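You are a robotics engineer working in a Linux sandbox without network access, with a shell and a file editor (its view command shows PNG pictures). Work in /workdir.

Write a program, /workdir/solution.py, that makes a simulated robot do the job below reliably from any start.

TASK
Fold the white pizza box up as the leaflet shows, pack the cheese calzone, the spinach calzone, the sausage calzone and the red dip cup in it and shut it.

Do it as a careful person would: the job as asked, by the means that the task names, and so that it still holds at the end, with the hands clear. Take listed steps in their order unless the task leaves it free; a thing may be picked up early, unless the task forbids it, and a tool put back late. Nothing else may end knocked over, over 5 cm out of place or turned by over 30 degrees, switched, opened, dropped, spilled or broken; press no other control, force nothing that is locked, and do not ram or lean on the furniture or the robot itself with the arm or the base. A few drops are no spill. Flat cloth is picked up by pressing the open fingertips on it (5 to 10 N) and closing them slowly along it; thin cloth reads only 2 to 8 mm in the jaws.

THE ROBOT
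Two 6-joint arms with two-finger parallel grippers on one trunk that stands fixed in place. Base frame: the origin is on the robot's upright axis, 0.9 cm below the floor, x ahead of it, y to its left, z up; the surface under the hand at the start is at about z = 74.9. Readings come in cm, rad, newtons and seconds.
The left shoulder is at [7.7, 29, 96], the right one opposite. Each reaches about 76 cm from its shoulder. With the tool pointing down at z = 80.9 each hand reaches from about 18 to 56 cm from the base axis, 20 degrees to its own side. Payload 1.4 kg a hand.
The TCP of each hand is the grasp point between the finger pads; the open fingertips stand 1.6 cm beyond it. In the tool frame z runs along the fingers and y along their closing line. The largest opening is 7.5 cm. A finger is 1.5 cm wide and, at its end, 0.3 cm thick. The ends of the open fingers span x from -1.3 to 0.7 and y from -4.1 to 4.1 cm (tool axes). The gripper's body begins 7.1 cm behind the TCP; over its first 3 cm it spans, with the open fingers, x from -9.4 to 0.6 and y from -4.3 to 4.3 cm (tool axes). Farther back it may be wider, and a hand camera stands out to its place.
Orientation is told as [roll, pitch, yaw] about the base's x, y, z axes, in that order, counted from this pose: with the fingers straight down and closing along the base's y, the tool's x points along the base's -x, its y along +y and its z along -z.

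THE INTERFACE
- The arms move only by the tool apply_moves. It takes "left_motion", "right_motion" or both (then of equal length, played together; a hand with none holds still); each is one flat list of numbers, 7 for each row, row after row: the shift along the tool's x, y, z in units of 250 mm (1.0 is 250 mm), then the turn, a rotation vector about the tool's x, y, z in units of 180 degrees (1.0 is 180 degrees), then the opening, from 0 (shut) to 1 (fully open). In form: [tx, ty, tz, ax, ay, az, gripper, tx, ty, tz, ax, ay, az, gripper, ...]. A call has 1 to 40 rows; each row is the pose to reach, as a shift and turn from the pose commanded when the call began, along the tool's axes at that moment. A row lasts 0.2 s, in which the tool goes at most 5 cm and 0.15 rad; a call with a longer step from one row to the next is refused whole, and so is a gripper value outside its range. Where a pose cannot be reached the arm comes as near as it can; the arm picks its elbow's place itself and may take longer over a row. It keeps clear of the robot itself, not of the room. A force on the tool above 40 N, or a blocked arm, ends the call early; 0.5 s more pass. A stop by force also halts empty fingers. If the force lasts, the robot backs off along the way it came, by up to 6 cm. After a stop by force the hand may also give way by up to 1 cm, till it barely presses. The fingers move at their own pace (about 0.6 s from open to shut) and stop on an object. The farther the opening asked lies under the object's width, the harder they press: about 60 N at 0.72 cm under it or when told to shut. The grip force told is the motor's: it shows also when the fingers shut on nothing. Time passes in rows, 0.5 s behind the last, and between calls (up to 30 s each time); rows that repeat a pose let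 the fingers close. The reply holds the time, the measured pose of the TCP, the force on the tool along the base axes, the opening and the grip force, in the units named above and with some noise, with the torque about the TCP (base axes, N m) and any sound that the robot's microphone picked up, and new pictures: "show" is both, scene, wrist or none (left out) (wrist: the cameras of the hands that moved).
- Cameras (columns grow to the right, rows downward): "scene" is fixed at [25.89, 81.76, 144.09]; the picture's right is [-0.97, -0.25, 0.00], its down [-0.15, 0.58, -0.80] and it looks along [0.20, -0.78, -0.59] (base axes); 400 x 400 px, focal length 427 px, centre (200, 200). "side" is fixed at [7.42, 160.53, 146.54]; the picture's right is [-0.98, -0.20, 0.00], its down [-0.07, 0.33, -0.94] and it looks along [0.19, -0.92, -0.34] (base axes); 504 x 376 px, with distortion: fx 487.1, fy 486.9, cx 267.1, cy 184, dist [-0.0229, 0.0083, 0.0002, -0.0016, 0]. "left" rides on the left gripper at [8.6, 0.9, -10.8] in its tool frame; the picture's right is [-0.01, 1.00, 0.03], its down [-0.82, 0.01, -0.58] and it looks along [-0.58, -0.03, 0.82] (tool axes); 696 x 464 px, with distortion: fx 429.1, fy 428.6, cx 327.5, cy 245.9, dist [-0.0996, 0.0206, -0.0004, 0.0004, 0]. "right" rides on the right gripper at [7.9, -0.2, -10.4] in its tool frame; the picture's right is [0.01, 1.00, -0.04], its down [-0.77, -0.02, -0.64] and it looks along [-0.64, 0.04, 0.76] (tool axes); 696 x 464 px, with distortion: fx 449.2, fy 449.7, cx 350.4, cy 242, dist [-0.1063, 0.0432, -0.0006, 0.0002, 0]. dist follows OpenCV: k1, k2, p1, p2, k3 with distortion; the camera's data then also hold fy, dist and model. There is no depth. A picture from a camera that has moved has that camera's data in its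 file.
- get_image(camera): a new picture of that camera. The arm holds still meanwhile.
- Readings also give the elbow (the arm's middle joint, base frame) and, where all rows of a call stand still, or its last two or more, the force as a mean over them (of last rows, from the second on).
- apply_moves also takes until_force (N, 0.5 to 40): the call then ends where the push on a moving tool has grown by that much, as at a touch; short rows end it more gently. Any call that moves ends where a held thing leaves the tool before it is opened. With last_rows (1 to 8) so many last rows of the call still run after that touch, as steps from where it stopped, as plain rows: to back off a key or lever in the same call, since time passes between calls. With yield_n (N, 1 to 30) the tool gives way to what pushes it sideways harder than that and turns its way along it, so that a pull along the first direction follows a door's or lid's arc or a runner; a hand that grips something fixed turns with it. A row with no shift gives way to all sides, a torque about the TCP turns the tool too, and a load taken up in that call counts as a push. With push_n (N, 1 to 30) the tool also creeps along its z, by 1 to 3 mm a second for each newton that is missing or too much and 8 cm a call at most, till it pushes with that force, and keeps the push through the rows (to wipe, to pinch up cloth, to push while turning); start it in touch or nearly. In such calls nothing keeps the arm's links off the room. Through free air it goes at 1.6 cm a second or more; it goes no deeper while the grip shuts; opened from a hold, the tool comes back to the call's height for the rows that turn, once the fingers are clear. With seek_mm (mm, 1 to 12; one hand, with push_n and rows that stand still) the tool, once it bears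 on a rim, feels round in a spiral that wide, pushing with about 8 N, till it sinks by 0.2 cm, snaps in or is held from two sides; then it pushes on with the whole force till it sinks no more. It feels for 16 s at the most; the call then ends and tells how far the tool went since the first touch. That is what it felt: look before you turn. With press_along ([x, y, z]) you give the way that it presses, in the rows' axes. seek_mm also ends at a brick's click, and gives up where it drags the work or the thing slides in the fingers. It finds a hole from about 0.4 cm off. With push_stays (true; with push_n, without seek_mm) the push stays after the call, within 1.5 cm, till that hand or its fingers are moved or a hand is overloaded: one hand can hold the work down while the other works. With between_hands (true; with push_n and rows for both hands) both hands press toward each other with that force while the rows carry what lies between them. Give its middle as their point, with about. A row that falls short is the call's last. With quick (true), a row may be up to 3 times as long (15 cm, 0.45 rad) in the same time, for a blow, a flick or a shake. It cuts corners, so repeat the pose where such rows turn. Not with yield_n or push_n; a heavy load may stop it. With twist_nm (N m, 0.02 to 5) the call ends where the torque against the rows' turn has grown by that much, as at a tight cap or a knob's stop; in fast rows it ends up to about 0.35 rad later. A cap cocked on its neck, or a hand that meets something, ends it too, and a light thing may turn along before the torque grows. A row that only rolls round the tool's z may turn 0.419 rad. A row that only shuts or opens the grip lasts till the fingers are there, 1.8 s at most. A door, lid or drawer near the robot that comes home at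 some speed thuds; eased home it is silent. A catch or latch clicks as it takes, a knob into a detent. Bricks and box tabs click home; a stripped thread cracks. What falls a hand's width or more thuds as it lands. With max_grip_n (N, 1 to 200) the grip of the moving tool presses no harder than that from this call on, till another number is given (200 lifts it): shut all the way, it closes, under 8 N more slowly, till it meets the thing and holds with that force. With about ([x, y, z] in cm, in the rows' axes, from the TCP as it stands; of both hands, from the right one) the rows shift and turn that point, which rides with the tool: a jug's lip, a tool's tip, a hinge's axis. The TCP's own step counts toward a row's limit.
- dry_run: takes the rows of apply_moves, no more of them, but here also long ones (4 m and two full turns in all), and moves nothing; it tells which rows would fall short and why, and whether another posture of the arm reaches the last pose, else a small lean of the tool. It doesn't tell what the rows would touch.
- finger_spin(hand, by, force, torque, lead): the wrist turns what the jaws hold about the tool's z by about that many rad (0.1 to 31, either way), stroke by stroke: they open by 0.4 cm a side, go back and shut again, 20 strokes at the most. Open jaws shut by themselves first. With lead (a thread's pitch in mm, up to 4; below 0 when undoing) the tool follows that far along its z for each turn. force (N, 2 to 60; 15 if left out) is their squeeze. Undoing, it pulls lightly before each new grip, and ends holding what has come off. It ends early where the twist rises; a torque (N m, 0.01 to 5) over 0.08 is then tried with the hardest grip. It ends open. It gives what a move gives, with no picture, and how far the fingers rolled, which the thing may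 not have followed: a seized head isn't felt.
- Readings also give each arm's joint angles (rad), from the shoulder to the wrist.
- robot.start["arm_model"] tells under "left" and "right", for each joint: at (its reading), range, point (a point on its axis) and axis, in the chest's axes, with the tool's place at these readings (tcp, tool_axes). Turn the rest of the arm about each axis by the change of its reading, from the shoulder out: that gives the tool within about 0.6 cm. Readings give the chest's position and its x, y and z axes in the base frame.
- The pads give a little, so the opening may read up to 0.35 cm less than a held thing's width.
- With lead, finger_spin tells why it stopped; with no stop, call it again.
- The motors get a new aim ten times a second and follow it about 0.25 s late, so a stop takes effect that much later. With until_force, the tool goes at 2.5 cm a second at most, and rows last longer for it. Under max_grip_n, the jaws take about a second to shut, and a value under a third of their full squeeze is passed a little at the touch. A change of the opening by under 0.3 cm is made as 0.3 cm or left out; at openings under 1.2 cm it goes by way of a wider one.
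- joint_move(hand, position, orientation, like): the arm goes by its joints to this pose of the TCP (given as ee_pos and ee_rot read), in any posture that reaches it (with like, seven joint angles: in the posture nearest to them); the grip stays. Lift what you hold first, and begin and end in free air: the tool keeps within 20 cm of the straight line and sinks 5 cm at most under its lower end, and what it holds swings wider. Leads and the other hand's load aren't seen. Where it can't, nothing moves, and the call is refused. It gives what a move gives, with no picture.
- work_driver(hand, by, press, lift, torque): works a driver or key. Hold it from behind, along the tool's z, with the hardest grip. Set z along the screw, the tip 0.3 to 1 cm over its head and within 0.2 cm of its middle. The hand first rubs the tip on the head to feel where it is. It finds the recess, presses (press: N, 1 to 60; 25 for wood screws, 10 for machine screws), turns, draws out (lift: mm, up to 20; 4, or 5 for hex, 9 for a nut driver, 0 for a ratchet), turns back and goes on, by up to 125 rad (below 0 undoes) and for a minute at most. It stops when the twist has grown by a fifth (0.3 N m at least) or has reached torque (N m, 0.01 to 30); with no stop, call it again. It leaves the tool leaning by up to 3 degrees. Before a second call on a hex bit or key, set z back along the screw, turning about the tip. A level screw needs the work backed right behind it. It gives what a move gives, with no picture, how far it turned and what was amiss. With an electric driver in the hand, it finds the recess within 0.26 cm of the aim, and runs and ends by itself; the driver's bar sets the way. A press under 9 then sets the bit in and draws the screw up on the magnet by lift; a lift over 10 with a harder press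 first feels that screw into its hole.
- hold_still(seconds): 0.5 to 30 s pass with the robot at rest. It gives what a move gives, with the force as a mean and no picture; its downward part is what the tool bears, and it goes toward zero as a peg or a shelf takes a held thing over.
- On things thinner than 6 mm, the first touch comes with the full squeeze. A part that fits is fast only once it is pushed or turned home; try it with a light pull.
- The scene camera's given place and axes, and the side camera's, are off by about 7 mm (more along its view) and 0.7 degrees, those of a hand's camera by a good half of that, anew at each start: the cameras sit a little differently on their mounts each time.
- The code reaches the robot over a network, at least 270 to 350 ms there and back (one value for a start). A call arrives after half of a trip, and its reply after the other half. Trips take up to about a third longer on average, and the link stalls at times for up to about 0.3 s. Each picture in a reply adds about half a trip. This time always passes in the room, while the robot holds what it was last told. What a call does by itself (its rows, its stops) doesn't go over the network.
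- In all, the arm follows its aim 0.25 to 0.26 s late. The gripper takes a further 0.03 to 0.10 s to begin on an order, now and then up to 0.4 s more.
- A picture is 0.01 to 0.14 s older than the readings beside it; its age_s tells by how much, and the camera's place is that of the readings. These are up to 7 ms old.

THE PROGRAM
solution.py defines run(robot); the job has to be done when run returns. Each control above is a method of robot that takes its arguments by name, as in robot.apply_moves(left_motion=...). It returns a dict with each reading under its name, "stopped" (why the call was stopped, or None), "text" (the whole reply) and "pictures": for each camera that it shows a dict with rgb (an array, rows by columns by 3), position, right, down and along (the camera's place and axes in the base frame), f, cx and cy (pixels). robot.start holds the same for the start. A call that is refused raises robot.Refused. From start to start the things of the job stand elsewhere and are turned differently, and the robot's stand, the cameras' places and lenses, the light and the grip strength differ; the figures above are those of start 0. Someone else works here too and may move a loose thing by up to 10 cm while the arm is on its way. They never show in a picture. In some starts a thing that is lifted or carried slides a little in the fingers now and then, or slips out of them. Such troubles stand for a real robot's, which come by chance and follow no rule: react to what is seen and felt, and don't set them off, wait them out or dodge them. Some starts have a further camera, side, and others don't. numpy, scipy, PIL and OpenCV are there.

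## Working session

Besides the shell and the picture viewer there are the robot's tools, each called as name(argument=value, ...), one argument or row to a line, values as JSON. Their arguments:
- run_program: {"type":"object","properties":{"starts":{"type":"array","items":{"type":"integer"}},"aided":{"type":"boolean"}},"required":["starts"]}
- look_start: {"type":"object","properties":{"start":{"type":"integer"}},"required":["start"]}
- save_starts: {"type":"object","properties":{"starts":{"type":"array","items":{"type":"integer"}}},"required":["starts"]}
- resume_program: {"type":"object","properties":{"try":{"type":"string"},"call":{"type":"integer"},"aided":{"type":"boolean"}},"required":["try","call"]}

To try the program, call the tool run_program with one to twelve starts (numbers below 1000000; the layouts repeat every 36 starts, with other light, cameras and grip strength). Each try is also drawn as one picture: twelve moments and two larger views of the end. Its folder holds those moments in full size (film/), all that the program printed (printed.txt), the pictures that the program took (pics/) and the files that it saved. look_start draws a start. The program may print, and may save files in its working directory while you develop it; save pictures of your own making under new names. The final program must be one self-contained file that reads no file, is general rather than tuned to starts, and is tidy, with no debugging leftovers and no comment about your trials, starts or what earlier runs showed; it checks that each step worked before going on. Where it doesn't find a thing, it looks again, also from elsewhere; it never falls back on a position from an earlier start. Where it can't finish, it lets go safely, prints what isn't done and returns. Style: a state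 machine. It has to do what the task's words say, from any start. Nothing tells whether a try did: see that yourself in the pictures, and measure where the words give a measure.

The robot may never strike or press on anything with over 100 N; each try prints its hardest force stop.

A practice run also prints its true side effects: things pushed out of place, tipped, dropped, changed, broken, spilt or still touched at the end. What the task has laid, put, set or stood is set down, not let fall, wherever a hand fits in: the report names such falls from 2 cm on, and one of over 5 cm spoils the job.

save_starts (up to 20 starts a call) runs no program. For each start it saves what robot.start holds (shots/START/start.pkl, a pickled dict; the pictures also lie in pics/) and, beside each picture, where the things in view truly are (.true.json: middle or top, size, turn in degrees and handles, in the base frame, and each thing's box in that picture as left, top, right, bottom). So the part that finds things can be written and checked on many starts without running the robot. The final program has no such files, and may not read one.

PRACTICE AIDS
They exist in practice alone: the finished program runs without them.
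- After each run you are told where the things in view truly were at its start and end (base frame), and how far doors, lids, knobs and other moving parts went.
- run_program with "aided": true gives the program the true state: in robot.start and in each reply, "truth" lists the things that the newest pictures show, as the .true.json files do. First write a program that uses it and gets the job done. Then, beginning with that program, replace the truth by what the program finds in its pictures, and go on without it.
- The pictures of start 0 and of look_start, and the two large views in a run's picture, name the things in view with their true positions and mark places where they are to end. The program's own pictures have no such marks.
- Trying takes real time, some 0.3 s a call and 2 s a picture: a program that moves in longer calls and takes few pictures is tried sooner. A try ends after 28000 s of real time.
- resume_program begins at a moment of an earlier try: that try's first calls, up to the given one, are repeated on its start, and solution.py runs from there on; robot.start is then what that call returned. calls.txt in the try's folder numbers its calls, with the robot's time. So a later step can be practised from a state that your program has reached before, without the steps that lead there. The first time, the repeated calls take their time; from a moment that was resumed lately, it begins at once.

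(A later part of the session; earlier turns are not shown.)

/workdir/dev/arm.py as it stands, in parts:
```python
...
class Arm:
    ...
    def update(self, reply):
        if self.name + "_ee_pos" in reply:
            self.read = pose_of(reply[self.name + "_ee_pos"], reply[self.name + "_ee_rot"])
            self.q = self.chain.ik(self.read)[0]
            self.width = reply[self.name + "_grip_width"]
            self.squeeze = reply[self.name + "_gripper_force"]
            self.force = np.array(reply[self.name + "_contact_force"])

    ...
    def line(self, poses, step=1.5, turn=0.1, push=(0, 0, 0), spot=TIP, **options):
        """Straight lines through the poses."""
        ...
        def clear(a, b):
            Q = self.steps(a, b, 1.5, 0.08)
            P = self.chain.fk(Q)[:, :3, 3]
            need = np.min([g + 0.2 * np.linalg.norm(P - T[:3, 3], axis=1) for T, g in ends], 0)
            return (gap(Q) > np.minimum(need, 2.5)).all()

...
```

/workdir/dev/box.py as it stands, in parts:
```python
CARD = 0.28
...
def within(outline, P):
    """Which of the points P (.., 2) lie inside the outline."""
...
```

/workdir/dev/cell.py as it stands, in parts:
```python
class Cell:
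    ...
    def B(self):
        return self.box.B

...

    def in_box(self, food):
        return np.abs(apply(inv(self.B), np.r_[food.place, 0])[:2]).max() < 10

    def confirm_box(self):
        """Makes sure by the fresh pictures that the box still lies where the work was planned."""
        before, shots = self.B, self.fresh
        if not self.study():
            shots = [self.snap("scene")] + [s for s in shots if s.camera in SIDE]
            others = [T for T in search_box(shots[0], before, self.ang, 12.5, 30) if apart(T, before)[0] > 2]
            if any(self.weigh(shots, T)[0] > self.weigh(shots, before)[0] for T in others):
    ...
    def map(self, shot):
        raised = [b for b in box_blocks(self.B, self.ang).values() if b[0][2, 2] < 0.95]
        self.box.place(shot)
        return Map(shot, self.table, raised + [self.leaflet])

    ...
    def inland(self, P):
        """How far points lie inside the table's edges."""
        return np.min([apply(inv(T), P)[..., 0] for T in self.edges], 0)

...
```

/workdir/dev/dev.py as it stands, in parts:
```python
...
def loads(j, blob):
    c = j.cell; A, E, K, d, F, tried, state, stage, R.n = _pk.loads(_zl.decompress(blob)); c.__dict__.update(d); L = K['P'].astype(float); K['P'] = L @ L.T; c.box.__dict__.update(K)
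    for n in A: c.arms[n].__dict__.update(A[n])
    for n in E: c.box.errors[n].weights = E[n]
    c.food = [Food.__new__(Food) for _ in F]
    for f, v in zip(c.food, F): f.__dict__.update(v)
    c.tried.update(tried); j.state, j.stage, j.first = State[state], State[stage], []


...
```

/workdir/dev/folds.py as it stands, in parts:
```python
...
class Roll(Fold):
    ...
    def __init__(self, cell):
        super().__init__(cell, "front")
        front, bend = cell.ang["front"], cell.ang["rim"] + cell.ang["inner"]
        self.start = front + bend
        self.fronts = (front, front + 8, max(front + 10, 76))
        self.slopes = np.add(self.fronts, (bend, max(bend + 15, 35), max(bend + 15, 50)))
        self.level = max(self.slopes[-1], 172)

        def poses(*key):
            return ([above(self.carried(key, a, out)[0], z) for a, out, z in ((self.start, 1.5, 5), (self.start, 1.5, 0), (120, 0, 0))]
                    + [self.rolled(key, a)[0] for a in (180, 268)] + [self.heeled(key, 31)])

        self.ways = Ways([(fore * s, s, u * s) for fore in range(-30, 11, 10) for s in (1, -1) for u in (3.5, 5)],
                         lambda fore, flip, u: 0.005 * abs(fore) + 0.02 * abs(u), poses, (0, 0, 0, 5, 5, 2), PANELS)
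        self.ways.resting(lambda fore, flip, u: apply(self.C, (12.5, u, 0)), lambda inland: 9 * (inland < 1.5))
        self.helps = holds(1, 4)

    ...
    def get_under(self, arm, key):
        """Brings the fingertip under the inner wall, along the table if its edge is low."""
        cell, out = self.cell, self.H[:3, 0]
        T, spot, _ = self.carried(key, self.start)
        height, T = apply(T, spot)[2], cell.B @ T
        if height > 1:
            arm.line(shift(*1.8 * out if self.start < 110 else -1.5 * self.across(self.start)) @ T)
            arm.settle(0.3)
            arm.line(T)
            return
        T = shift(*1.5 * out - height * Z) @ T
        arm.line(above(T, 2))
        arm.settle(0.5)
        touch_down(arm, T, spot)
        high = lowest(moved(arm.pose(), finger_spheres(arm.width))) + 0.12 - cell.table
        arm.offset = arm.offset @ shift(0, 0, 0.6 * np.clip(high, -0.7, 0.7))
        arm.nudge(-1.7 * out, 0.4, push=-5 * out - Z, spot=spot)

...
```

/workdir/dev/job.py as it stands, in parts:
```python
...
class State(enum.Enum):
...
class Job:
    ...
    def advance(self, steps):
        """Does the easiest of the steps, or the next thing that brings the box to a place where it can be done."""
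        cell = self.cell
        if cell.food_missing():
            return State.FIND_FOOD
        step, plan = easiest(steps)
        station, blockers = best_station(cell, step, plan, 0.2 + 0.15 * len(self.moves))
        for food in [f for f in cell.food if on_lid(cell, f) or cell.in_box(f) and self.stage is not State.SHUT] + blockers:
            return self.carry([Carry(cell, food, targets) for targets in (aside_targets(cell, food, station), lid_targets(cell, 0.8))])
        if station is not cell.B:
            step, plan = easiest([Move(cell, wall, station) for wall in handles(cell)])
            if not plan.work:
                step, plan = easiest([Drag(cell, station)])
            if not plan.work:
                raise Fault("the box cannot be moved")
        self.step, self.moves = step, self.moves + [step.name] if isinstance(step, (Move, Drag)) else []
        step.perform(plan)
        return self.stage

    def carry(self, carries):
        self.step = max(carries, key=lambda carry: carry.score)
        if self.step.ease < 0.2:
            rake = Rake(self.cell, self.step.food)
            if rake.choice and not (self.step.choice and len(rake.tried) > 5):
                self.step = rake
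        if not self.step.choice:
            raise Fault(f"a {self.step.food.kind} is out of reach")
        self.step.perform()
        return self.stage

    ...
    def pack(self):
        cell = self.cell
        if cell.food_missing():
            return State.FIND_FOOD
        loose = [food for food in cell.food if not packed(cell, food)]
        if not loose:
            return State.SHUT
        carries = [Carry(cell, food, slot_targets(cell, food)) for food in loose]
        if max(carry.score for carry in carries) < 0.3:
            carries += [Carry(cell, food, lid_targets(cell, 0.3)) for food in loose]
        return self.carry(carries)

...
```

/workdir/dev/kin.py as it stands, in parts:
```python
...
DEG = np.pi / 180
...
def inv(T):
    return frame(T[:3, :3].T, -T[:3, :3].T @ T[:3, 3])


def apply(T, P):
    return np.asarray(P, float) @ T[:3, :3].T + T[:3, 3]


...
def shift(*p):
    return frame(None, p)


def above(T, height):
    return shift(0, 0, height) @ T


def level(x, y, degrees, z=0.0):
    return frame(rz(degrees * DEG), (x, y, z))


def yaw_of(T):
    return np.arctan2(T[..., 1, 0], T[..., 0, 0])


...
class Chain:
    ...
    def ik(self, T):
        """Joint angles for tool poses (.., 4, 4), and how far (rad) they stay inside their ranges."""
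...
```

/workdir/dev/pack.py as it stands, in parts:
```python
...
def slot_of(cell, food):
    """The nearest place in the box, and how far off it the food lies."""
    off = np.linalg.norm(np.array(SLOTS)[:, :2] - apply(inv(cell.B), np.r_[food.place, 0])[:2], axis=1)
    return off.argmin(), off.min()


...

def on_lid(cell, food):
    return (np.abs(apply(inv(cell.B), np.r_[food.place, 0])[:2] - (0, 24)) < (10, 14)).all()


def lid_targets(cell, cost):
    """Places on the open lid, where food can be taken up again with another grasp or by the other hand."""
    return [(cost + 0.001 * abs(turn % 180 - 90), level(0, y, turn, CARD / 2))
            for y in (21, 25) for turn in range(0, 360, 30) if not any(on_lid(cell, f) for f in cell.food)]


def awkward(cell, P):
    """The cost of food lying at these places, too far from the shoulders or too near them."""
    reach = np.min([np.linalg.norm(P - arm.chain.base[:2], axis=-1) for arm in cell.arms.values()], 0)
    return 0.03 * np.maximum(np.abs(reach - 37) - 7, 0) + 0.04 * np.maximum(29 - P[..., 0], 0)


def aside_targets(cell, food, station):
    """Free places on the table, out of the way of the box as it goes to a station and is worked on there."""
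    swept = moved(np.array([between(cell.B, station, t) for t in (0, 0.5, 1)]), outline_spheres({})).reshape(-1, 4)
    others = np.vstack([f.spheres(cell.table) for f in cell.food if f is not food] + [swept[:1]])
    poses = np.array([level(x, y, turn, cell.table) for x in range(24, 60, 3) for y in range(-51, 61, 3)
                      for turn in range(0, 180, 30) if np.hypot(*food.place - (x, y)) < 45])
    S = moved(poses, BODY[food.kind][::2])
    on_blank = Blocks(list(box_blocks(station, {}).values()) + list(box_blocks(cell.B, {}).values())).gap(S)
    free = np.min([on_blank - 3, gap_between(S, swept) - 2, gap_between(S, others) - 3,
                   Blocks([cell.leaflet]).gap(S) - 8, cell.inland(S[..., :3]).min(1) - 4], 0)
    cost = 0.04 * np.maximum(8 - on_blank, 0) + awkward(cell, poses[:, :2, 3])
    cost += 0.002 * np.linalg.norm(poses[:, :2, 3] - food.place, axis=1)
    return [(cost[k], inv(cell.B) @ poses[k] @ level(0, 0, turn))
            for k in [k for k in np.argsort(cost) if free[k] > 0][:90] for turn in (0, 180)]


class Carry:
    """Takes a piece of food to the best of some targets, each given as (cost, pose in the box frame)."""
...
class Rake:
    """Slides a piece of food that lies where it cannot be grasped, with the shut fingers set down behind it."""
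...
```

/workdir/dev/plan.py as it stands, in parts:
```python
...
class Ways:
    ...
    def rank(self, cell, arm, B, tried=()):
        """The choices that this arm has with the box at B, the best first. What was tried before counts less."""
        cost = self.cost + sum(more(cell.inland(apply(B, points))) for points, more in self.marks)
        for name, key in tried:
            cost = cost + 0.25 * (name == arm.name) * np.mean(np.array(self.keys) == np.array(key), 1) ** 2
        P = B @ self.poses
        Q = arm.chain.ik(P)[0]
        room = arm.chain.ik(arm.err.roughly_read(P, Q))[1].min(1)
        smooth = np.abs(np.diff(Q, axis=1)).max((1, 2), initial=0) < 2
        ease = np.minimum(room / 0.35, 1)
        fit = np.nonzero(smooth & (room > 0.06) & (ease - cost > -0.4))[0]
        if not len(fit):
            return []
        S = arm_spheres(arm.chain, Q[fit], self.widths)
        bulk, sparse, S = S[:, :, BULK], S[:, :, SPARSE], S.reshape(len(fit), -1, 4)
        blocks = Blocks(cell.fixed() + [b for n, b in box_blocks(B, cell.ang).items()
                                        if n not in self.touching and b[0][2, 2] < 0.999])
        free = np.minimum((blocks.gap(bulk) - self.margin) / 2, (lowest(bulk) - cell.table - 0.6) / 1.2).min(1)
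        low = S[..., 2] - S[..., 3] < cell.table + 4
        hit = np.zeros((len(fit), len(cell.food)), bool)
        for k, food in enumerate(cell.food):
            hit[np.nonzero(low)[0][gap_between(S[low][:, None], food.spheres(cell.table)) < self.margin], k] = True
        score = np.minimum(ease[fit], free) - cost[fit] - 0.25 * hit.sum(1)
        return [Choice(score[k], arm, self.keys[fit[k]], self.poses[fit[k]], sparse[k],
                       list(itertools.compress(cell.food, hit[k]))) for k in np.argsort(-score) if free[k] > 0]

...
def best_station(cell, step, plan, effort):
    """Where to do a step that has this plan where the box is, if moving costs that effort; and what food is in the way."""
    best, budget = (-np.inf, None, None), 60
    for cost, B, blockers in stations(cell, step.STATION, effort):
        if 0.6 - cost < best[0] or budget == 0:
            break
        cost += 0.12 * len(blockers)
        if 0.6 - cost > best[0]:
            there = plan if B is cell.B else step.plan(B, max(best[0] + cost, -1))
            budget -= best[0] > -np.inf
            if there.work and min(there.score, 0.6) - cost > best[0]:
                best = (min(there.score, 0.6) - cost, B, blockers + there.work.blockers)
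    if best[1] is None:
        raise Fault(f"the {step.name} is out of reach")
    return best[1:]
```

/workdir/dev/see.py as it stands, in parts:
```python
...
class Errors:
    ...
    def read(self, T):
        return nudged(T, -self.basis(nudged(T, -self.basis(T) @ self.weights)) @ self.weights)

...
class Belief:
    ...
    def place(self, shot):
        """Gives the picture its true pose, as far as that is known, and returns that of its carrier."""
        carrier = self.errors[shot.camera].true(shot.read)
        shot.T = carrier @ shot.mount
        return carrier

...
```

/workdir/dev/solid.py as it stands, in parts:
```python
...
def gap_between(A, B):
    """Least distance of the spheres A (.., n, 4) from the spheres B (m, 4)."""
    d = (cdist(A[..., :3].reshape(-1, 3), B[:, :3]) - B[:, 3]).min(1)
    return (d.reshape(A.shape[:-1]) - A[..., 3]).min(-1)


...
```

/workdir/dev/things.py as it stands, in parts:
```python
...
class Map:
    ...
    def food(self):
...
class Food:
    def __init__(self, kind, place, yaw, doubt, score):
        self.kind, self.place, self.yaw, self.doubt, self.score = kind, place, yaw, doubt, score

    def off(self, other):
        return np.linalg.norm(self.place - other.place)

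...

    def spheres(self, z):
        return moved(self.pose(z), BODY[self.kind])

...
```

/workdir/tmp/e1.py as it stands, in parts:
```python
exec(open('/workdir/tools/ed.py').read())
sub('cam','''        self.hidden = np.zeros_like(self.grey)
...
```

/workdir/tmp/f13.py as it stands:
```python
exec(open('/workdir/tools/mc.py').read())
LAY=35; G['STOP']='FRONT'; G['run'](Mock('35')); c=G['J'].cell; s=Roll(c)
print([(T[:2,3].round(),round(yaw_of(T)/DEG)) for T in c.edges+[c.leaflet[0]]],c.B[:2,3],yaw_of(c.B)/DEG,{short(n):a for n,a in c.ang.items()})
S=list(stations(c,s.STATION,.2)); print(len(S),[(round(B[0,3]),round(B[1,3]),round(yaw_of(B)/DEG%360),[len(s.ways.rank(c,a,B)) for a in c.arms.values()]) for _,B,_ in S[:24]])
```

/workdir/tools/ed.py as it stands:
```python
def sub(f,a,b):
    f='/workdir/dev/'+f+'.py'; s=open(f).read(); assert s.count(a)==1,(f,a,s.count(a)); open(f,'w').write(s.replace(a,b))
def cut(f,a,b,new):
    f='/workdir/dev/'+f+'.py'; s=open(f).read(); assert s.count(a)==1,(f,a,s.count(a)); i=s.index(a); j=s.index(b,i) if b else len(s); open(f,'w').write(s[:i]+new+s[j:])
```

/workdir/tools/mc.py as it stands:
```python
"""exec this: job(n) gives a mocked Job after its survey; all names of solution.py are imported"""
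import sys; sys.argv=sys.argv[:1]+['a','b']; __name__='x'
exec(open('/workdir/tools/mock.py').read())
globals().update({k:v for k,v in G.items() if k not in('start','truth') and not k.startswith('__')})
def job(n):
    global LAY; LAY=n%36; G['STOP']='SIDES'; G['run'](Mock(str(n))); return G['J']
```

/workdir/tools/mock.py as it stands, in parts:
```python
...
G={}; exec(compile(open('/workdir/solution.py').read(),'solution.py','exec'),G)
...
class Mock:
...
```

```bash
cd /workdir; cat >> tmp/f13.py <<'E'
for h,a in c.arms.items():
  for yaw in (153,169,177,193,209):
    o=[]
    for x in (40.5,43,45.5):
      for y in (0,9,18,27):
        P=level(x,y,yaw,c.B[2,3])@s.ways.poses; room=a.chain.ik(P)[1]; k=room.min(1).argmax(); o.append(f'{room[k].min():.2f}@{room[k].argmin()}')
      o.append('|')
    if h=='left': print(h,yaw,*o,s.ways.keys[k])
E
python3 tmp/f13.py | tail -5; cat > tmp/f14.py <<'E'
exec(open('/workdir/tools/mc.py').read())
for LAY in (6,31,32):
    G['MAXFAULT']=1; G['run'](Mock(str(LAY))); j=G['J']; c=j.cell; s=j.step
    print(LAY,[(T[:2,3].round(),round(yaw_of(T)/DEG)) for T in c.edges+[c.leaflet[0]]],c.B[:2,3],round(yaw_of(c.B)/DEG),[(f.place.round(),round(f.yaw/DEG)) for f in c.food],s.food.place.round(),s.ease,len(s.targets),G['R'].lines[-5][:90])
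E
python3 tmp/f14.py | sed 's/array//g;s/  */ /g'
```

```text
left 153 -0.36@5 -0.12@5 0.05@5 -0.19@0 | -0.57@5 -0.35@5 -0.12@5 -0.25@0 | -0.85@5 -0.44@5 -0.33@5 -0.49@0 | (-30, 1, 5)
left 169 -0.14@5 0.06@5 0.13@5 0.14@5 | -0.35@5 -0.09@5 0.01@5 0.02@5 | -0.46@5 -0.36@5 -0.18@5 -0.18@5 | (-30, 1, 5)
left 177 0.01@5 0.14@5 0.18@5 0.17@5 | -0.18@5 0.02@5 0.08@5 0.06@5 | -0.33@5 -0.16@5 -0.07@5 -0.09@5 | (-30, 1, 5)
left 193 0.26@5 0.31@5 0.31@5 0.26@5 | 0.15@5 0.22@5 0.22@5 0.17@5 | 0.02@5 0.11@5 0.12@5 0.06@5 | (-30, 1, 5)
left 209 0.41@1 0.50@5 0.46@5 0.37@5 | 0.42@5 0.42@5 0.38@5 0.30@5 | 0.32@5 0.34@5 0.30@5 0.22@5 | (-30, 1, 5)
6 [(([26., -7.]), -14), (([56., 44.]), -104), (([ 69., -19.]), -8)] [ 43.3 -10.7] 155 [(([ 45., -64.]), 74), (([55., 16.]), -79), (([ 26., -58.]), 47), (([ 51., -48.]), -120)] [55. 16.] 0.9 0 [97] 84 Carry calzone [40. 22.] r(0,0,-40,0,0,9) v0.04 to [ 0. 21.]-90 w4.7 d[-0. -0. -0
31 [(([22., -3.]), 7), (([38., 49.]), -83), (([62., 10.]), 13)] [38. 15.] 169 [(([26., 36.]), -81), (([ 65., -23.]), 101), (([51., 44.]), -128), (([ 63., -50.]), -151)] [26. 36.] -0.05322226177451189 0 [112] 98 Pinch inner l(0,1,2.5,46) v0.96 ^0 inner=0(19) rim=-0(0) | 38.0 15.0 169
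32 [(([26., -6.]), -10), (([51., 41.]), -100), (([ 68., -30.]), -19)] [42.4 -8.6] -173 [(([74., 16.]), -101), (([ 43., -61.]), 81), (([44., 25.]), -7), (([ 26., -40.]), -7)] [44. 25.] 1.0 0 [34] 20 Pinch s+ l(30,-1,0,46) v0.70 ^0 s+=0(19) be+=0(0) | 42.4 -8.6 187
```

```bash
cd /workdir; python3 - <<'E'
exec(open('/workdir/tools/ed.py').read())
cut('pack','def on_lid','def awkward','''def relay_targets(cell, cost):
    """Places on the open lid and on the base, where food can be taken up again with another grasp or by the other hand."""
    free = [21, 25] * (not any(map(cell.on_lid, cell.food))) + [3] * (not any(map(cell.on_blank, cell.food)))
    return [(cost + 0.001 * abs(turn % 180 - 90), level(0, y, turn, CARD / 2)) for y in free for turn in range(0, 360, 30)]


''')
sub('job','lid_targets(cell, 0.3)','relay_targets(cell, 0.3)')
cut('job','        for food in [f for f in cell.food if on_lid','        if station is not cell.B:','''        strays = list(filter(cell.on_lid if self.stage is State.SHUT else cell.on_blank, cell.food))
        if strays + blockers:
            return self.clear((strays + blockers)[0], station)
''')
sub('job','''    def carry(self, carries):''','''    def clear(self, food, station):
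        """Takes a piece of food out of the way; if there is no place for it, the work goes round it."""
        cell = self.cell
        carries = [Carry(cell, food, targets) for targets in (aside_targets(cell, food, station), relay_targets(cell, 0.8))]
        food.toll += 0.05
        if carries[0].ease < 0.2 and Rake(cell, food).choice or any(carry.choice for carry in carries):
            return self.carry(carries)
        food.toll += 1
        return self.stage

    def carry(self, carries):''')
sub('things','''self.score = kind, place, yaw, doubt, score
''','''self.score = kind, place, yaw, doubt, score
        # What it costs a plan that this piece has to be taken out of the way.
        self.toll = 0.12
''')
sub('plan','cost += 0.12 * len(blockers)','cost += sum(food.toll for food in blockers)')
sub('plan','- 0.25 * hit.sum(1)','- 2 * hit @ [food.toll for food in cell.food]')
sub('cell','''    def in_box(self, food):
        return np.abs(apply(inv(self.B), np.r_[food.place, 0])[:2]).max() < 10
''','''    def in_box(self, food):
        return np.abs(food.within(self.B)).max() < 10

    def on_lid(self, food):
        return (np.abs(food.within(self.B) - (0, 24)) < (10, 14)).all()

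    def on_blank(self, food):
        return self.in_box(food) or self.on_lid(food)
''')
sub('things','''    def spheres(self, z):''','''    def within(self, T):
        return apply(inv(T), np.r_[self.place, 0])[:2]

    def spheres(self, z):''')
sub('pack','apply(inv(cell.B), np.r_[food.place, 0])[:2]','food.within(cell.B)')
sub('pack','for x in range(24, 60, 3)','for x in range(24, 64, 3)')
sub('pack','[on_blank - 3, gap_between(S, swept) - 2, gap_between(S, others) - 3,','[on_blank - 2.2, gap_between(S, swept) - 2, gap_between(S, others) - 2.5,')
sub('pack','cell.inland(S[..., :3]).min(1) - 4]','cell.inland(S[..., :3]).min(1) - 3]')
sub('folds','lambda inland: 9 * (inland < 1.5))','lambda inland: 0.2 * (inland < 1.5) + 0.3 * (np.abs(inland) < 1.5))')
sub('folds','''        if height > 1:
            arm.line(shift(''','''        inland = cell.inland(apply(T, spot) + 1.5 * out)
        if height > 1 or inland < 1:
            T = above(T, 0 if height > 1 else -0.5 if inland < -1.5 else 0.2)
            arm.line(shift(''')
sub('dev','for f, v in zip(c.food, F): f.__dict__.update(v)','for f, v in zip(c.food, F): f.toll = 0.12; f.__dict__.update(v)')
E
./mk x3; ./mockall; sort -n tmp/m0.txt tmp/m1.txt | grep -v 'END CHECK faults 0\|Not done' | cut -c1-200;  sort -n tmp/m0.txt tmp/m1.txt | grep END | awk '{printf "%s:%s/%s ",$1,$10,$12}'
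```

```text
0:5/6 1:3/5 2:4/7 3:6/5 4:3/5 5:7/6 6:3/6 7:5/5 8:4/5 9:5/6 10:5/6 11:6/7 12:5/4 13:4/4 14:9/4 15:3/5 16:8/6 17:5/8 18:4/4 19:4/4 20:4/6 21:4/5 22:2/7 23:4/6 24:4/6 25:2/7 26:5/4 27:4/6 28:7/5 29:4/5 30:6/5 31:7/5 32:4/8 33:7/5 34:4/5 35:5/5 
```

```bash
cd /workdir && ls && cat mk && wc -l dev/*.py solution.py && cat dev/x3.py && cat dev/dev.py
```

```text
__pycache__
blob
cases
dev
ln
lp
mk
mockall
old
pics
runs
shots
solution.py
start0
tmp
tools
#!/bin/bash
# ./mk [extra dev modules]   or   ./mk final
cd /workdir; M="head kin cam box solid see things arm cell plan folds lid pack job"
if [ "$1" != final ]; then M="$M $@ dev"; fi
python3 - $M <<'P'
import sys
open('solution.py','w').write('\n\n\n'.join(open(f'dev/{m}.py').read().strip('\n') for m in sys.argv[1:])+'\n')
P
python3 -m py_compile solution.py
    252 dev/arm.py
      1 dev/blob.py
    111 dev/box.py
     62 dev/cam.py
    182 dev/cell.py
    147 dev/dev.py
    367 dev/folds.py
     18 dev/head.py
    270 dev/job.py
    176 dev/kin.py
    148 dev/lid.py
    219 dev/pack.py
    312 dev/plan.py
    330 dev/see.py
     82 dev/solid.py
    147 dev/things.py
     51 dev/x1.py
     22 dev/x2.py
      3 dev/x3.py
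      9 dev/x4.py
     33 dev/x5.py
     11 dev/x6.py
   2856 solution.py
   5809 total
MAXFAULT = 3
Job.VISITS.update({State.SIDES: 14, State.EARS: 14, State.FRONT: 6, State.FLAPS: 14, State.PACK: 10, State.SHUT: 6, State.CHECK: 2})
CHEAT = True
# ---- development only ----
import pickle as _pk, time as _time, sys as _sys, base64 as _b64, zlib as _zl
TRUE = {'right side': 'side+', 'left side': 'side-', 'front wall': 'front', 'wall top': 'rim', 'inner wall': 'inner', 'back wall': 'back', 'lid': 'lid', 'lid flap': 'flap',
        'right lid wing': 'wing+', 'left lid wing': 'wing-', 'right front ear': 'front ear+', 'left front ear': 'front ear-', 'right back ear': 'back ear+', 'left back ear': 'back ear-'}
MOCK = False; ECHO = False; STOP = globals().get('STOP'); BLOB = globals().get('BLOB'); MAXFAULT = globals().get('MAXFAULT', 6)
def short(n): return n.replace('front ear', 'fe').replace('back ear', 'be').replace('side', 's').replace('wing', 'w')
def fmt(k): return ','.join(f'{v:g}' for v in k)


class Logged:
    def __init__(s, robot):
        s._r = robot; s.start = robot.start; s.Refused = robot.Refused; s.log = []; s.n = 0; s.lines = []; s.tru = dict.fromkeys(PANELS, 0.0); s.food = {}; s.b = None; s.peak = {}
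        s._add('start', {}, robot.start)
    def _add(s, name, kw, o):
        d = {k: v for k, v in o.items() if k not in ('pictures',)}; d['pictures'] = {}
        for c, p in (o.get('pictures') or {}).items():
            if not MOCK: p = dict(p); p['png'] = cv2.imencode('.png', p.pop('rgb')[:, :, ::-1])[1]; d['pictures'][c] = p
        f = _sys._getframe(2); names = []
        while f and f.f_code.co_name != 'visit': names.append(f.f_code.co_name); f = f.f_back
        s.log.append(dict(n=s.n, call=name, kw=kw, out=d, tag='<'.join(n for n in names if n not in ('call', 'send', 'advance', 'perform', 'g', 'wrapped'))[:60]))
        T = {t['name']: t for t in o.get('truth', [])}
        for k, v in TRUE.items():
            if 'white pizza box ' + k in T: s.tru[v] = T['white pizza box ' + k]['now']; s.peak[v] = max(s.peak.get(v, 0), s.tru[v])
        s.food.update({n: t for n, t in T.items() if 'calzone' in n or 'dip cup' in n}); s.b = T.get('white pizza box', s.b)
        if o.get('heard'): s.say('  heard', o['heard'])
    def say(s, *a):
        s.lines.append(f'[{s.n}] ' + ' '.join(map(str, a)))
        if ECHO: print(s.lines[-1], flush=True)
    def __getattr__(s, name):
        f = getattr(s._r, name)
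        def g(**kw):
            o = f(**kw); s.n += 1; s._add(name, kw, o); return o
        return g


def patch(cls, name):
    def deco(g):
        f = getattr(cls, name)
        def wrapped(*a, **k): return g(f, *a, **k)
        setattr(cls, name, wrapped)
    return deco


def who(c): return f'{c.arm.name[0]}({fmt(c.key)})' if c else ''


@patch(Step, 'perform')
def g(f, s, plan):
    R.peak = {}; R.notes = []; n0 = R.n
    try: f(s, plan)
    finally:
        c = s.cell; names = family('front') + ['side+', 'side-', 'front ear+', 'front ear-'] if isinstance(s, Roll) else family('back') + ['back ear+', 'back ear-'] if s.name == 'lid' else family(s.name)[:2] + [PANELS[s.name][0]] * ('ear' in s.name or s.name == 'inner')
        R.say(f'{n0}', type(s).__name__, short(s.name), who(plan.work), who(plan.help), f'v{plan.score:.2f}', *R.notes, f'^{R.peak.get(s.name, 0):.0f}', *[f'{short(n)}={R.tru[n]:.0f}({c.ang[n]:.0f})' for n in names],
              f'| {c.B[0, 3]:.1f} {c.B[1, 3]:.1f} {yaw_of(c.B) / DEG % 360:.0f}', *([f"e{R.b['centre'][0] - c.B[0, 3]:.1f},{R.b['centre'][1] - c.B[1, 3]:.1f},{wrap(R.b['yaw'] * DEG - yaw_of(c.B)) / DEG:.0f}"] if R.b and not MOCK else []))


@patch(Fold, 'swing')
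def g(f, s, *a, **k):
    n = R.n; r = f(s, *a, **k); R.notes.append(f'sw{r:.0f}/{R.n - n}'); return r


@patch(Carry, 'pick')
def g(f, s, arm, grasp):
    r = f(s, arm, grasp); R.notes.append(f'w{arm.width} d{(r - grasp)[:3, 3].round(1)}'); return r


@patch(Carry, 'perform')
def g(f, s):
    R.notes = []; n0 = R.n; p = s.food.place
    try: f(s)
    finally:
        T = s.targets[s.choice.key[-1]][1]; t = min(R.food.values(), key=lambda t: np.linalg.norm(s.food.place - t['centre'][:2]), default=None)
        R.say(n0, 'Carry', s.food.kind, p.round(), who(s.choice), f'v{s.score:.2f} to {T[:2, 3].round(1)}{yaw_of(T) / DEG:.0f}', *R.notes, 'seen', apply(inv(s.cell.B), np.r_[s.food.place, 0])[:2].round(1), f'{s.food.doubt:.1f}',
              *(['true', apply(inv(level(*R.b['centre'][:2], R.b['yaw'], R.b['centre'][2])), t['centre']).round(1), t['tilt']] if t and not MOCK else []))


@patch(Rake, 'perform')
def g(f, s):
    n0 = R.n; p = s.food.place; nm = min(R.food, key=lambda n: np.linalg.norm(p - R.food[n]['centre'][:2]), default=None); t0 = R.food.get(nm)
    try: f(s)
    finally:
        t = R.food.get(nm)
        R.say(n0, 'Rake', nm and nm[:3], p.round(), who(s.choice), f'v{s.choice.score:.2f}', *(['true', np.round(t0['centre'][:2]), t0['yaw'], np.round(t['centre'][:2]), t['yaw']] if t and not MOCK else []))


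@patch(Belief, 'study')
def g(f, s, shot):
    r = f(s, shot)
    if r[1] < 0 and s is J.cell.box: R.say('  disagrees', shot.camera, round(r[0]))
    return r


CASES = []; CHEAT = globals().get('CHEAT')
@patch(Cell, 'inspect')
def g(f, c, shots, names):
    if not MOCK:
        S = [{**{k: v for k, v in s.__dict__.items() if k not in ('rgb', 'grey', 'light', 'warmth')}, 'png': cv2.imencode('.png', s.rgb[:, :, ::-1])[1], 'hidden': cv2.imencode('.png', s.hidden.astype(np.uint8))[1]} for s in shots]
        CASES.append(dict(n=R.n, step=type(J.step).__name__, names=list(names), shots=S, tru=dict(R.tru), b=R.b, box=copy.deepcopy({k: v for k, v in c.box.__dict__.items() if k != 'errors'}),
                          weights={n: e.weights.copy() for n, e in c.box.errors.items()}, food=[dict(x.__dict__) for x in c.food], edges=c.edges, tfood=copy.deepcopy(R.food), leaflet=c.leaflet))
    try: f(c, shots, names)
    finally:
        bad = [n for n, a in c.ang.items() if abs(a - R.tru[n]) > (18 if n in ('rim', 'inner') else 8)] if R.b and not MOCK else []
        if bad: R.say('  MISREAD', *[f'{short(n)}={R.tru[n]:.0f}({c.ang[n]:.0f})' for n in bad])
        if bad and CHEAT: c.box.assume(LATCHED if R.tru['rim'] > 65 and R.tru['front'] > 80 else {n: R.tru[n] for n in family('front')} if c.box.latched else {}); c.box.assume({n: R.tru[n] for n in bad if not (c.box.latched and n in LATCHED)})


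def dumps(j):
    c = j.cell; d = {k: v for k, v in c.__dict__.items() if k not in ('robot', 'arms', 'box', 'fresh', 'food', 'tried')}
    K = {k: v for k, v in c.box.__dict__.items() if k != 'errors'}; K['P'] = np.linalg.cholesky(K['P'] + 1e-9 * np.eye(len(K['P']))).astype(np.float32)
    return _zl.compress(_pk.dumps(({n: {k: v for k, v in a.__dict__.items() if k not in ('cell', 'chain', 'err')} for n, a in c.arms.items()}, {n: e.weights for n, e in c.box.errors.items()}, K, d,
                                   [f.__dict__ for f in c.food], {k: v for k, v in c.tried.items() if isinstance(k, tuple)}, j.state.name, j.stage.name, R.n)))


def loads(j, blob):
    c = j.cell; A, E, K, d, F, tried, state, stage, R.n = _pk.loads(_zl.decompress(blob)); c.__dict__.update(d); L = K['P'].astype(float); K['P'] = L @ L.T; c.box.__dict__.update(K)
    for n in A: c.arms[n].__dict__.update(A[n])
    for n in E: c.box.errors[n].weights = E[n]
    c.food = [Food.__new__(Food) for _ in F]
    for f, v in zip(c.food, F): f.toll = 0.12; f.__dict__.update(v)
    c.tried.update(tried); j.state, j.stage, j.first = State[state], State[stage], []


@patch(Job, 'visit')
def g(f, j, state):
    if not MOCK: R.log[-1]['state'] = dumps(j)
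    if state.name == STOP or j.visits[State.RECOVER] >= MAXFAULT: return State.DONE
    t = _time.process_time(); nxt = f(j, state); c = j.cell
    if nxt is State.RECOVER: R.say('FAULT', state.name, j.trouble[:110])
    elif state in (State.SURVEY, State.RECOVER, State.FIND_FOOD, State.CHECK):
        R.say(state.name, f'{c.B[:3, 3].round(1)} {yaw_of(c.B) / DEG % 360:.0f}', R.b and (R.b['centre'], R.b['yaw']), f'inland {c.edges and c.inland(c.B[:3, 3]).round(1)}', *[f'{x.kind[:2]}{x.place.round()}' for x in c.food],
              *([a.offset[:3, 3].round(1) for a in c.arms.values()] if state is State.SURVEY else [f'{short(n)}={R.tru[n]:.0f}({a:.0f})' for n, a in c.ang.items() if abs(a - R.tru[n]) > 8 or state is State.CHECK and n in ('lid', 'back')] * (not MOCK)))
    if _time.process_time() - t > 25: R.say('  slow', round(_time.process_time() - t))
    return nxt


def run(robot):
    import traceback
    global R, J
    R = Logged(robot); t = _time.process_time(); J = None
    try:
        J = Job(R)
        if BLOB and robot.start['clock'] > 0: loads(J, _b64.b64decode(BLOB[min(BLOB, key=lambda t: abs(t - robot.start['clock']))]))
        globals().get('main', Job.run)(J)
    except Exception:
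        R.say('ERROR', *[l + '\n' for l in traceback.format_exc().split('\n') if l.strip(' ~^')][-9:])
    R.say('END', J and J.stage.name, 'faults', J and J.visits[State.RECOVER], 'cpu', round(_time.process_time() - t))
    if not MOCK: _pk.dump(R.log, open('log.pkl', 'wb')); _pk.dump((robot.start['arm_model'], CASES), open('cases.pkl', 'wb')); open('notes.txt', 'w').write('\n'.join(R.lines) + '\n'); print(R.lines[-1])
```

```bash
cd /workdir && ./mk x3 && cat ln && cat dev/job.py
```

```text
#!/bin/bash
# ./ln RUN [grep] : notes
for d in /workdir/runs/$1*; do echo "== ${d##*/}"; grep -E "${2:-.}" $d/notes.txt | cut -c1-${3:-190}; done
def overview(cell, point, distance):
    """Pictures of a point by both hands in turn."""
    return [shot for arm in cell.arms.values() for shot in view(cell, arm, point, distance)]


def look_round(cell, aside=0.0):
    """Pictures of all of the table that the hands can reach."""
    shots = []
    for arm in cell.arms.values():
        for x, y, distance in ((32, 12, 45), (66, 4, 55), (58, 42, 48), (36, 52, 45)):
            shots += view(cell, arm, np.array([x + aside / 2, (y + aside) * SIDE[arm.name], cell.table]), distance, 7.5)
        cell.park(arm)
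    return shots + [cell.snap("scene")]


def calibrate(cell, arm, shots):
    """Learns the errors of an arm, its camera and its fingers from views of the blank with the hand turned all ways."""
    shots = [s for s in shots if s.camera == arm.name]
    cell.park(arm.other)
    for k, (height, turns) in enumerate(((15, (0, 180)), (11, (90, 270)), (12, (45, 135, 225, 315)),
                                         (5, (0, 180)), (5, (90, 270)))):
        choice = Ways(itertools.product((0, 15), turns, (-8, 12, 20) if k < 3 else (0, 5)),
                      lambda tilt, turn, y: 0.01 * tilt + 0.01 * abs(y - 3),
                      lambda tilt, turn, y: [placed(rot(Y * -tilt * DEG) @ rz(turn * DEG) @ DOWN, np.array([0, y, height]))],
                      7.5).best(cell, arm)
        if choice:
            arm.go(cell.B @ choice.poses[0], 7.5, show="wrist")
            shots += cell.fresh
            cell.confirm_box()
        offset = tool_offset(shots) if k >= 2 else None
        if offset is not None:
            arm.offset = offset
            return


def release(cell, arm):
    """Sets down or lets go what the hand holds and lifts it clear; each move is made as far as it will go."""
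    with contextlib.suppress(Fault):
        if len(arm.burden) and arm.width > 3:
            arm.nudge(-Z * (lowest(moved(arm.pose(), arm.burden)) - cell.table - CARD), 0.8, loose=True)
        arm.bear((0, 0, 0), rows=2)
    arm.burden = arm.burden[:0]
    with contextlib.suppress(Fault):
        arm.jaws(min(7.5, arm.width + 1.5 * (arm.width > 0.08)), max_grip_n=200, loose=True)
    away = unit((arm.pose() - arm.other.pose())[:3, 3] * (1, 1, 0))
    for aside in (0 * away, 3 * away, 3 * X, 3 * Y * SIDE[arm.name]):
        height = lowest(arm.spheres()) - cell.table
        if height < 8:
            with contextlib.suppress(Fault):
                arm.rise(10 - height, aside)


def release_both(cell):
    """Frees the hands, the upper one first, as the lower one may be holding the blank in place."""
    arms = sorted(cell.arms.values(), key=lambda arm: -arm.pose()[2, 3])
    for arm in arms:
        release(cell, arm)
    for arm in arms:
        with contextlib.suppress(cell.robot.Refused):
            arm.resync()


def easiest(steps):
    """The step that is done best where the box lies, and its plan."""
    return max(((step, step.plan(step.cell.B)) for step in steps), key=lambda pair: pair[1].score, default=(None, NO_PLAN))


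class State(enum.Enum):
    SURVEY = "find the box"
    SIDES = "fold the sides up"
    EARS = "fold the ears in"
    FRONT = "roll the front wall over the ears"
    FLAPS = "fold the lid's wings and flap"
    PACK = "pack the food"
    SHUT = "shut the lid"
    CHECK = "check the shut box"
    FIND_FOOD = "look for the food"
    RECOVER = "let go and look again"
    GIVE_UP = "give up"
    DONE = "done"


class Job:
    """The state machine. A visit to a state does one piece of what the measured box still lacks."""

    STAGES = list(State)[:8]
    VISITS = {State.SURVEY: 4, State.SIDES: 28, State.EARS: 28, State.FRONT: 10, State.FLAPS: 32, State.PACK: 28,
              State.SHUT: 16, State.CHECK: 5, State.FIND_FOOD: 12, State.RECOVER: 40, State.GIVE_UP: 1}
    # How far each panel is bent so that it springs back to about upright, and the least angle that will do.
    BENDS = {"side": (174, 80), "front ear": (148, 70), "back ear": (165, 84), "wing": (170, 80), "flap": (153, 68)}

    def __init__(self, robot):
        self.cell = Cell(robot)
        self.first = self.cell.fresh
        self.state = self.stage = State.SURVEY
        self.visits = collections.Counter()
        self.step, self.moves, self.trouble = None, [], "it did not work in several tries"

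    def run(self):
        while self.state is not State.DONE:
            self.state = self.visit(self.state)

    def visit(self, state):
        self.visits[state] += 1
        if state in self.STAGES:
            self.stage, self.step = state, None
        if self.visits[state] > self.VISITS[state]:
            return State.GIVE_UP
        try:
            return getattr(self, state.name.lower())()
        except (Fault, self.cell.robot.Refused) as fault:
            self.trouble = str(fault)
            return State.RECOVER

    def survey(self):
        cell = self.cell
        shots = look_round(cell, 4 * (self.visits[State.SURVEY] - 1))
        middle = sorted(shots[:-1], key=lambda s: abs(s.on_level(s.size / 2, cell.table)[0, 1]))[:4]
        cell.find_box(shots[-1:] + middle + self.first, 26, 180)
        blank = [(T, low - 0.8, high + 0.8) for T, low, high in box_blocks(cell.B, cell.ang).values()]
        shots, self.first = self.first + shots, []
        for arm in (None, *cell.arms.values()):
            if arm:
                calibrate(cell, arm, shots)
            for shot in shots:
                cell.box.place(shot)
            *cell.edges, foot = find_edges([Map(shot, cell.table, blank) for shot in shots], cell.B[:2, 3])
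            cell.leaflet = (above(foot, cell.table), (0, -22, 0), (20, 22, 27))
        cell.watch(shots)
        return State.SIDES

    def find_food(self):
        self.cell.watch(look_round(self.cell, (0, 7, -7)[self.visits[State.FIND_FOOD] % 3]))
        return self.stage

    def lacking(self, *kinds):
        """The next step for each panel of these kinds that does not stand yet."""
        cell, steps = self.cell, []
        for name in PANELS:
            kind = name.rstrip("+-")
            if kind not in kinds:
                continue
            bend = Ear if "ear" in kind else Sweep
            (top, least), tries = self.BENDS[kind], min(len(cell.tried[bend.__name__, name]), 3)
            if cell.ang[name] < 8 and bend is Sweep:
                steps.append(Pinch(cell, name))
            elif cell.ang[name] < least - 5 * max(tries - 1, 0):
                steps.append(bend(cell, name, min(top + 4 * tries, max(top + 4, 172))))
        return steps

    def advance(self, steps):
        """Does the easiest of the steps, or the next thing that brings the box to a place where it can be done."""
        cell = self.cell
        if cell.food_missing():
            return State.FIND_FOOD
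        step, plan = easiest(steps)
        station, blockers = best_station(cell, step, plan, 0.2 + 0.15 * len(self.moves))
        strays = list(filter(cell.on_lid if self.stage is State.SHUT else cell.on_blank, cell.food))
        if strays + blockers:
            return self.clear((strays + blockers)[0], station)
        if station is not cell.B:
            step, plan = easiest([Move(cell, wall, station) for wall in handles(cell)])
            if not plan.work:
                step, plan = easiest([Drag(cell, station)])
            if not plan.work:
                raise Fault("the box cannot be moved")
        self.step, self.moves = step, self.moves + [step.name] if isinstance(step, (Move, Drag)) else []
        step.perform(plan)
        return self.stage

    def clear(self, food, station):
        """Takes a piece of food out of the way; if there is no place for it, the work goes round it."""
        cell = self.cell
        carries = [Carry(cell, food, targets) for targets in (aside_targets(cell, food, station), relay_targets(cell, 0.8))]
        food.toll += 0.05
        if carries[0].ease < 0.2 and Rake(cell, food).choice or any(carry.choice for carry in carries):
            return self.carry(carries)
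        food.toll += 1
        return self.stage

    def carry(self, carries):
        self.step = max(carries, key=lambda carry: carry.score)
        if self.step.ease < 0.2:
            rake = Rake(self.cell, self.step.food)
            if rake.choice and not (self.step.choice and len(rake.tried) > 5):
                self.step = rake
        if not self.step.choice:
            raise Fault(f"a {self.step.food.kind} is out of reach")
        self.step.perform()
        return self.stage

    def sides(self):
        steps = self.lacking("side")
        return self.advance(steps) if steps else State.EARS

    def leaning_sides(self, low, high):
        """The steps that stand the sides up whose angles lie beyond these bounds."""
        cell = self.cell
        return [Move(cell, name, cell.B) for name in handles(cell) if not low < cell.ang[name] < high and name not in self.moves]

    def ears(self):
        # The inner wall's edge is lifted first: afterwards the ears would be in the hand's way.
        if apply(unfold(self.cell.ang)["inner"], (0, -21.9, 0))[2] < 0.75:
            return self.advance([Pinch(self.cell, "inner")])
        steps = self.lacking("front ear", "back ear")
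        # The ears of a side that leans inward would jam on the base.
        return self.advance(self.leaning_sides(72, 91.5) or steps) if steps else State.FRONT

    def front(self):
        cell = self.cell
        if cell.box.latched:
            return State.FLAPS if cell.clicks >= 2 or len(cell.tried["Latch", "front"]) > 1 else self.advance([Latch(cell)])
        # The ears of a side that leans outward stand too high for the inner wall.
        return self.advance(self.leaning_sides(83, 100) or [Roll(cell)])

    def flaps(self):
        steps = self.lacking("wing") or self.lacking("flap")
        return self.advance(steps) if steps else State.PACK

    def pack(self):
        cell = self.cell
        if cell.food_missing():
            return State.FIND_FOOD
        loose = [food for food in cell.food if not packed(cell, food)]
        if not loose:
            return State.SHUT
        carries = [Carry(cell, food, slot_targets(cell, food)) for food in loose]
        if max(carry.score for carry in carries) < 0.3:
            carries += [Carry(cell, food, relay_targets(cell, 0.3)) for food in loose]
        return self.carry(carries)

    def shut(self):
        cell = self.cell
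        if cell.ang["lid"] > 84:
            return State.CHECK
        lifted = lid_slope(cell) > 4 or len(cell.tried["LiftLid", "lid"]) > 2 * len(cell.tried["ShutLid", "lid"]) + (lid_slope(cell) < 1)
        return self.advance([ShutLid(cell) if lifted else LiftLid(cell)])

    def check(self):
        cell = self.cell
        cell.box.loosen(1, 2)
        cell.inspect(overview(cell, apply(cell.B, (0, -5, 5)), 36), ["lid"])
        cell.park(*cell.arms.values())
        return State.DONE if cell.ang["lid"] > 84 else State.SHUT

    def recover(self):
        cell = self.cell
        release_both(cell)
        if self.stage is not State.SURVEY:
            shots = overview(cell, apply(cell.B, (0, 5, 0)), 44)
            cell.park(*cell.arms.values())
            scene = cell.snap("scene")
            cell.find_box([scene] + shots, 15, 45)
            cell.inspect(shots, self.step.changes if self.step else [])
            cell.watch([scene] + shots)
        return self.stage

    def give_up(self):
        try:
            release_both(self.cell)
            self.cell.park(*self.cell.arms.values())
        except (Fault, self.cell.robot.Refused) as fault:
            print(f"The hands could not be drawn clear: {fault}")
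        left = ", ".join(stage.value for stage in self.STAGES[self.STAGES.index(self.stage):])
        print(f"Not done: {left}. Last trouble: {self.trouble}.")
        return State.DONE


def run(robot):
    Job(robot).run()
```

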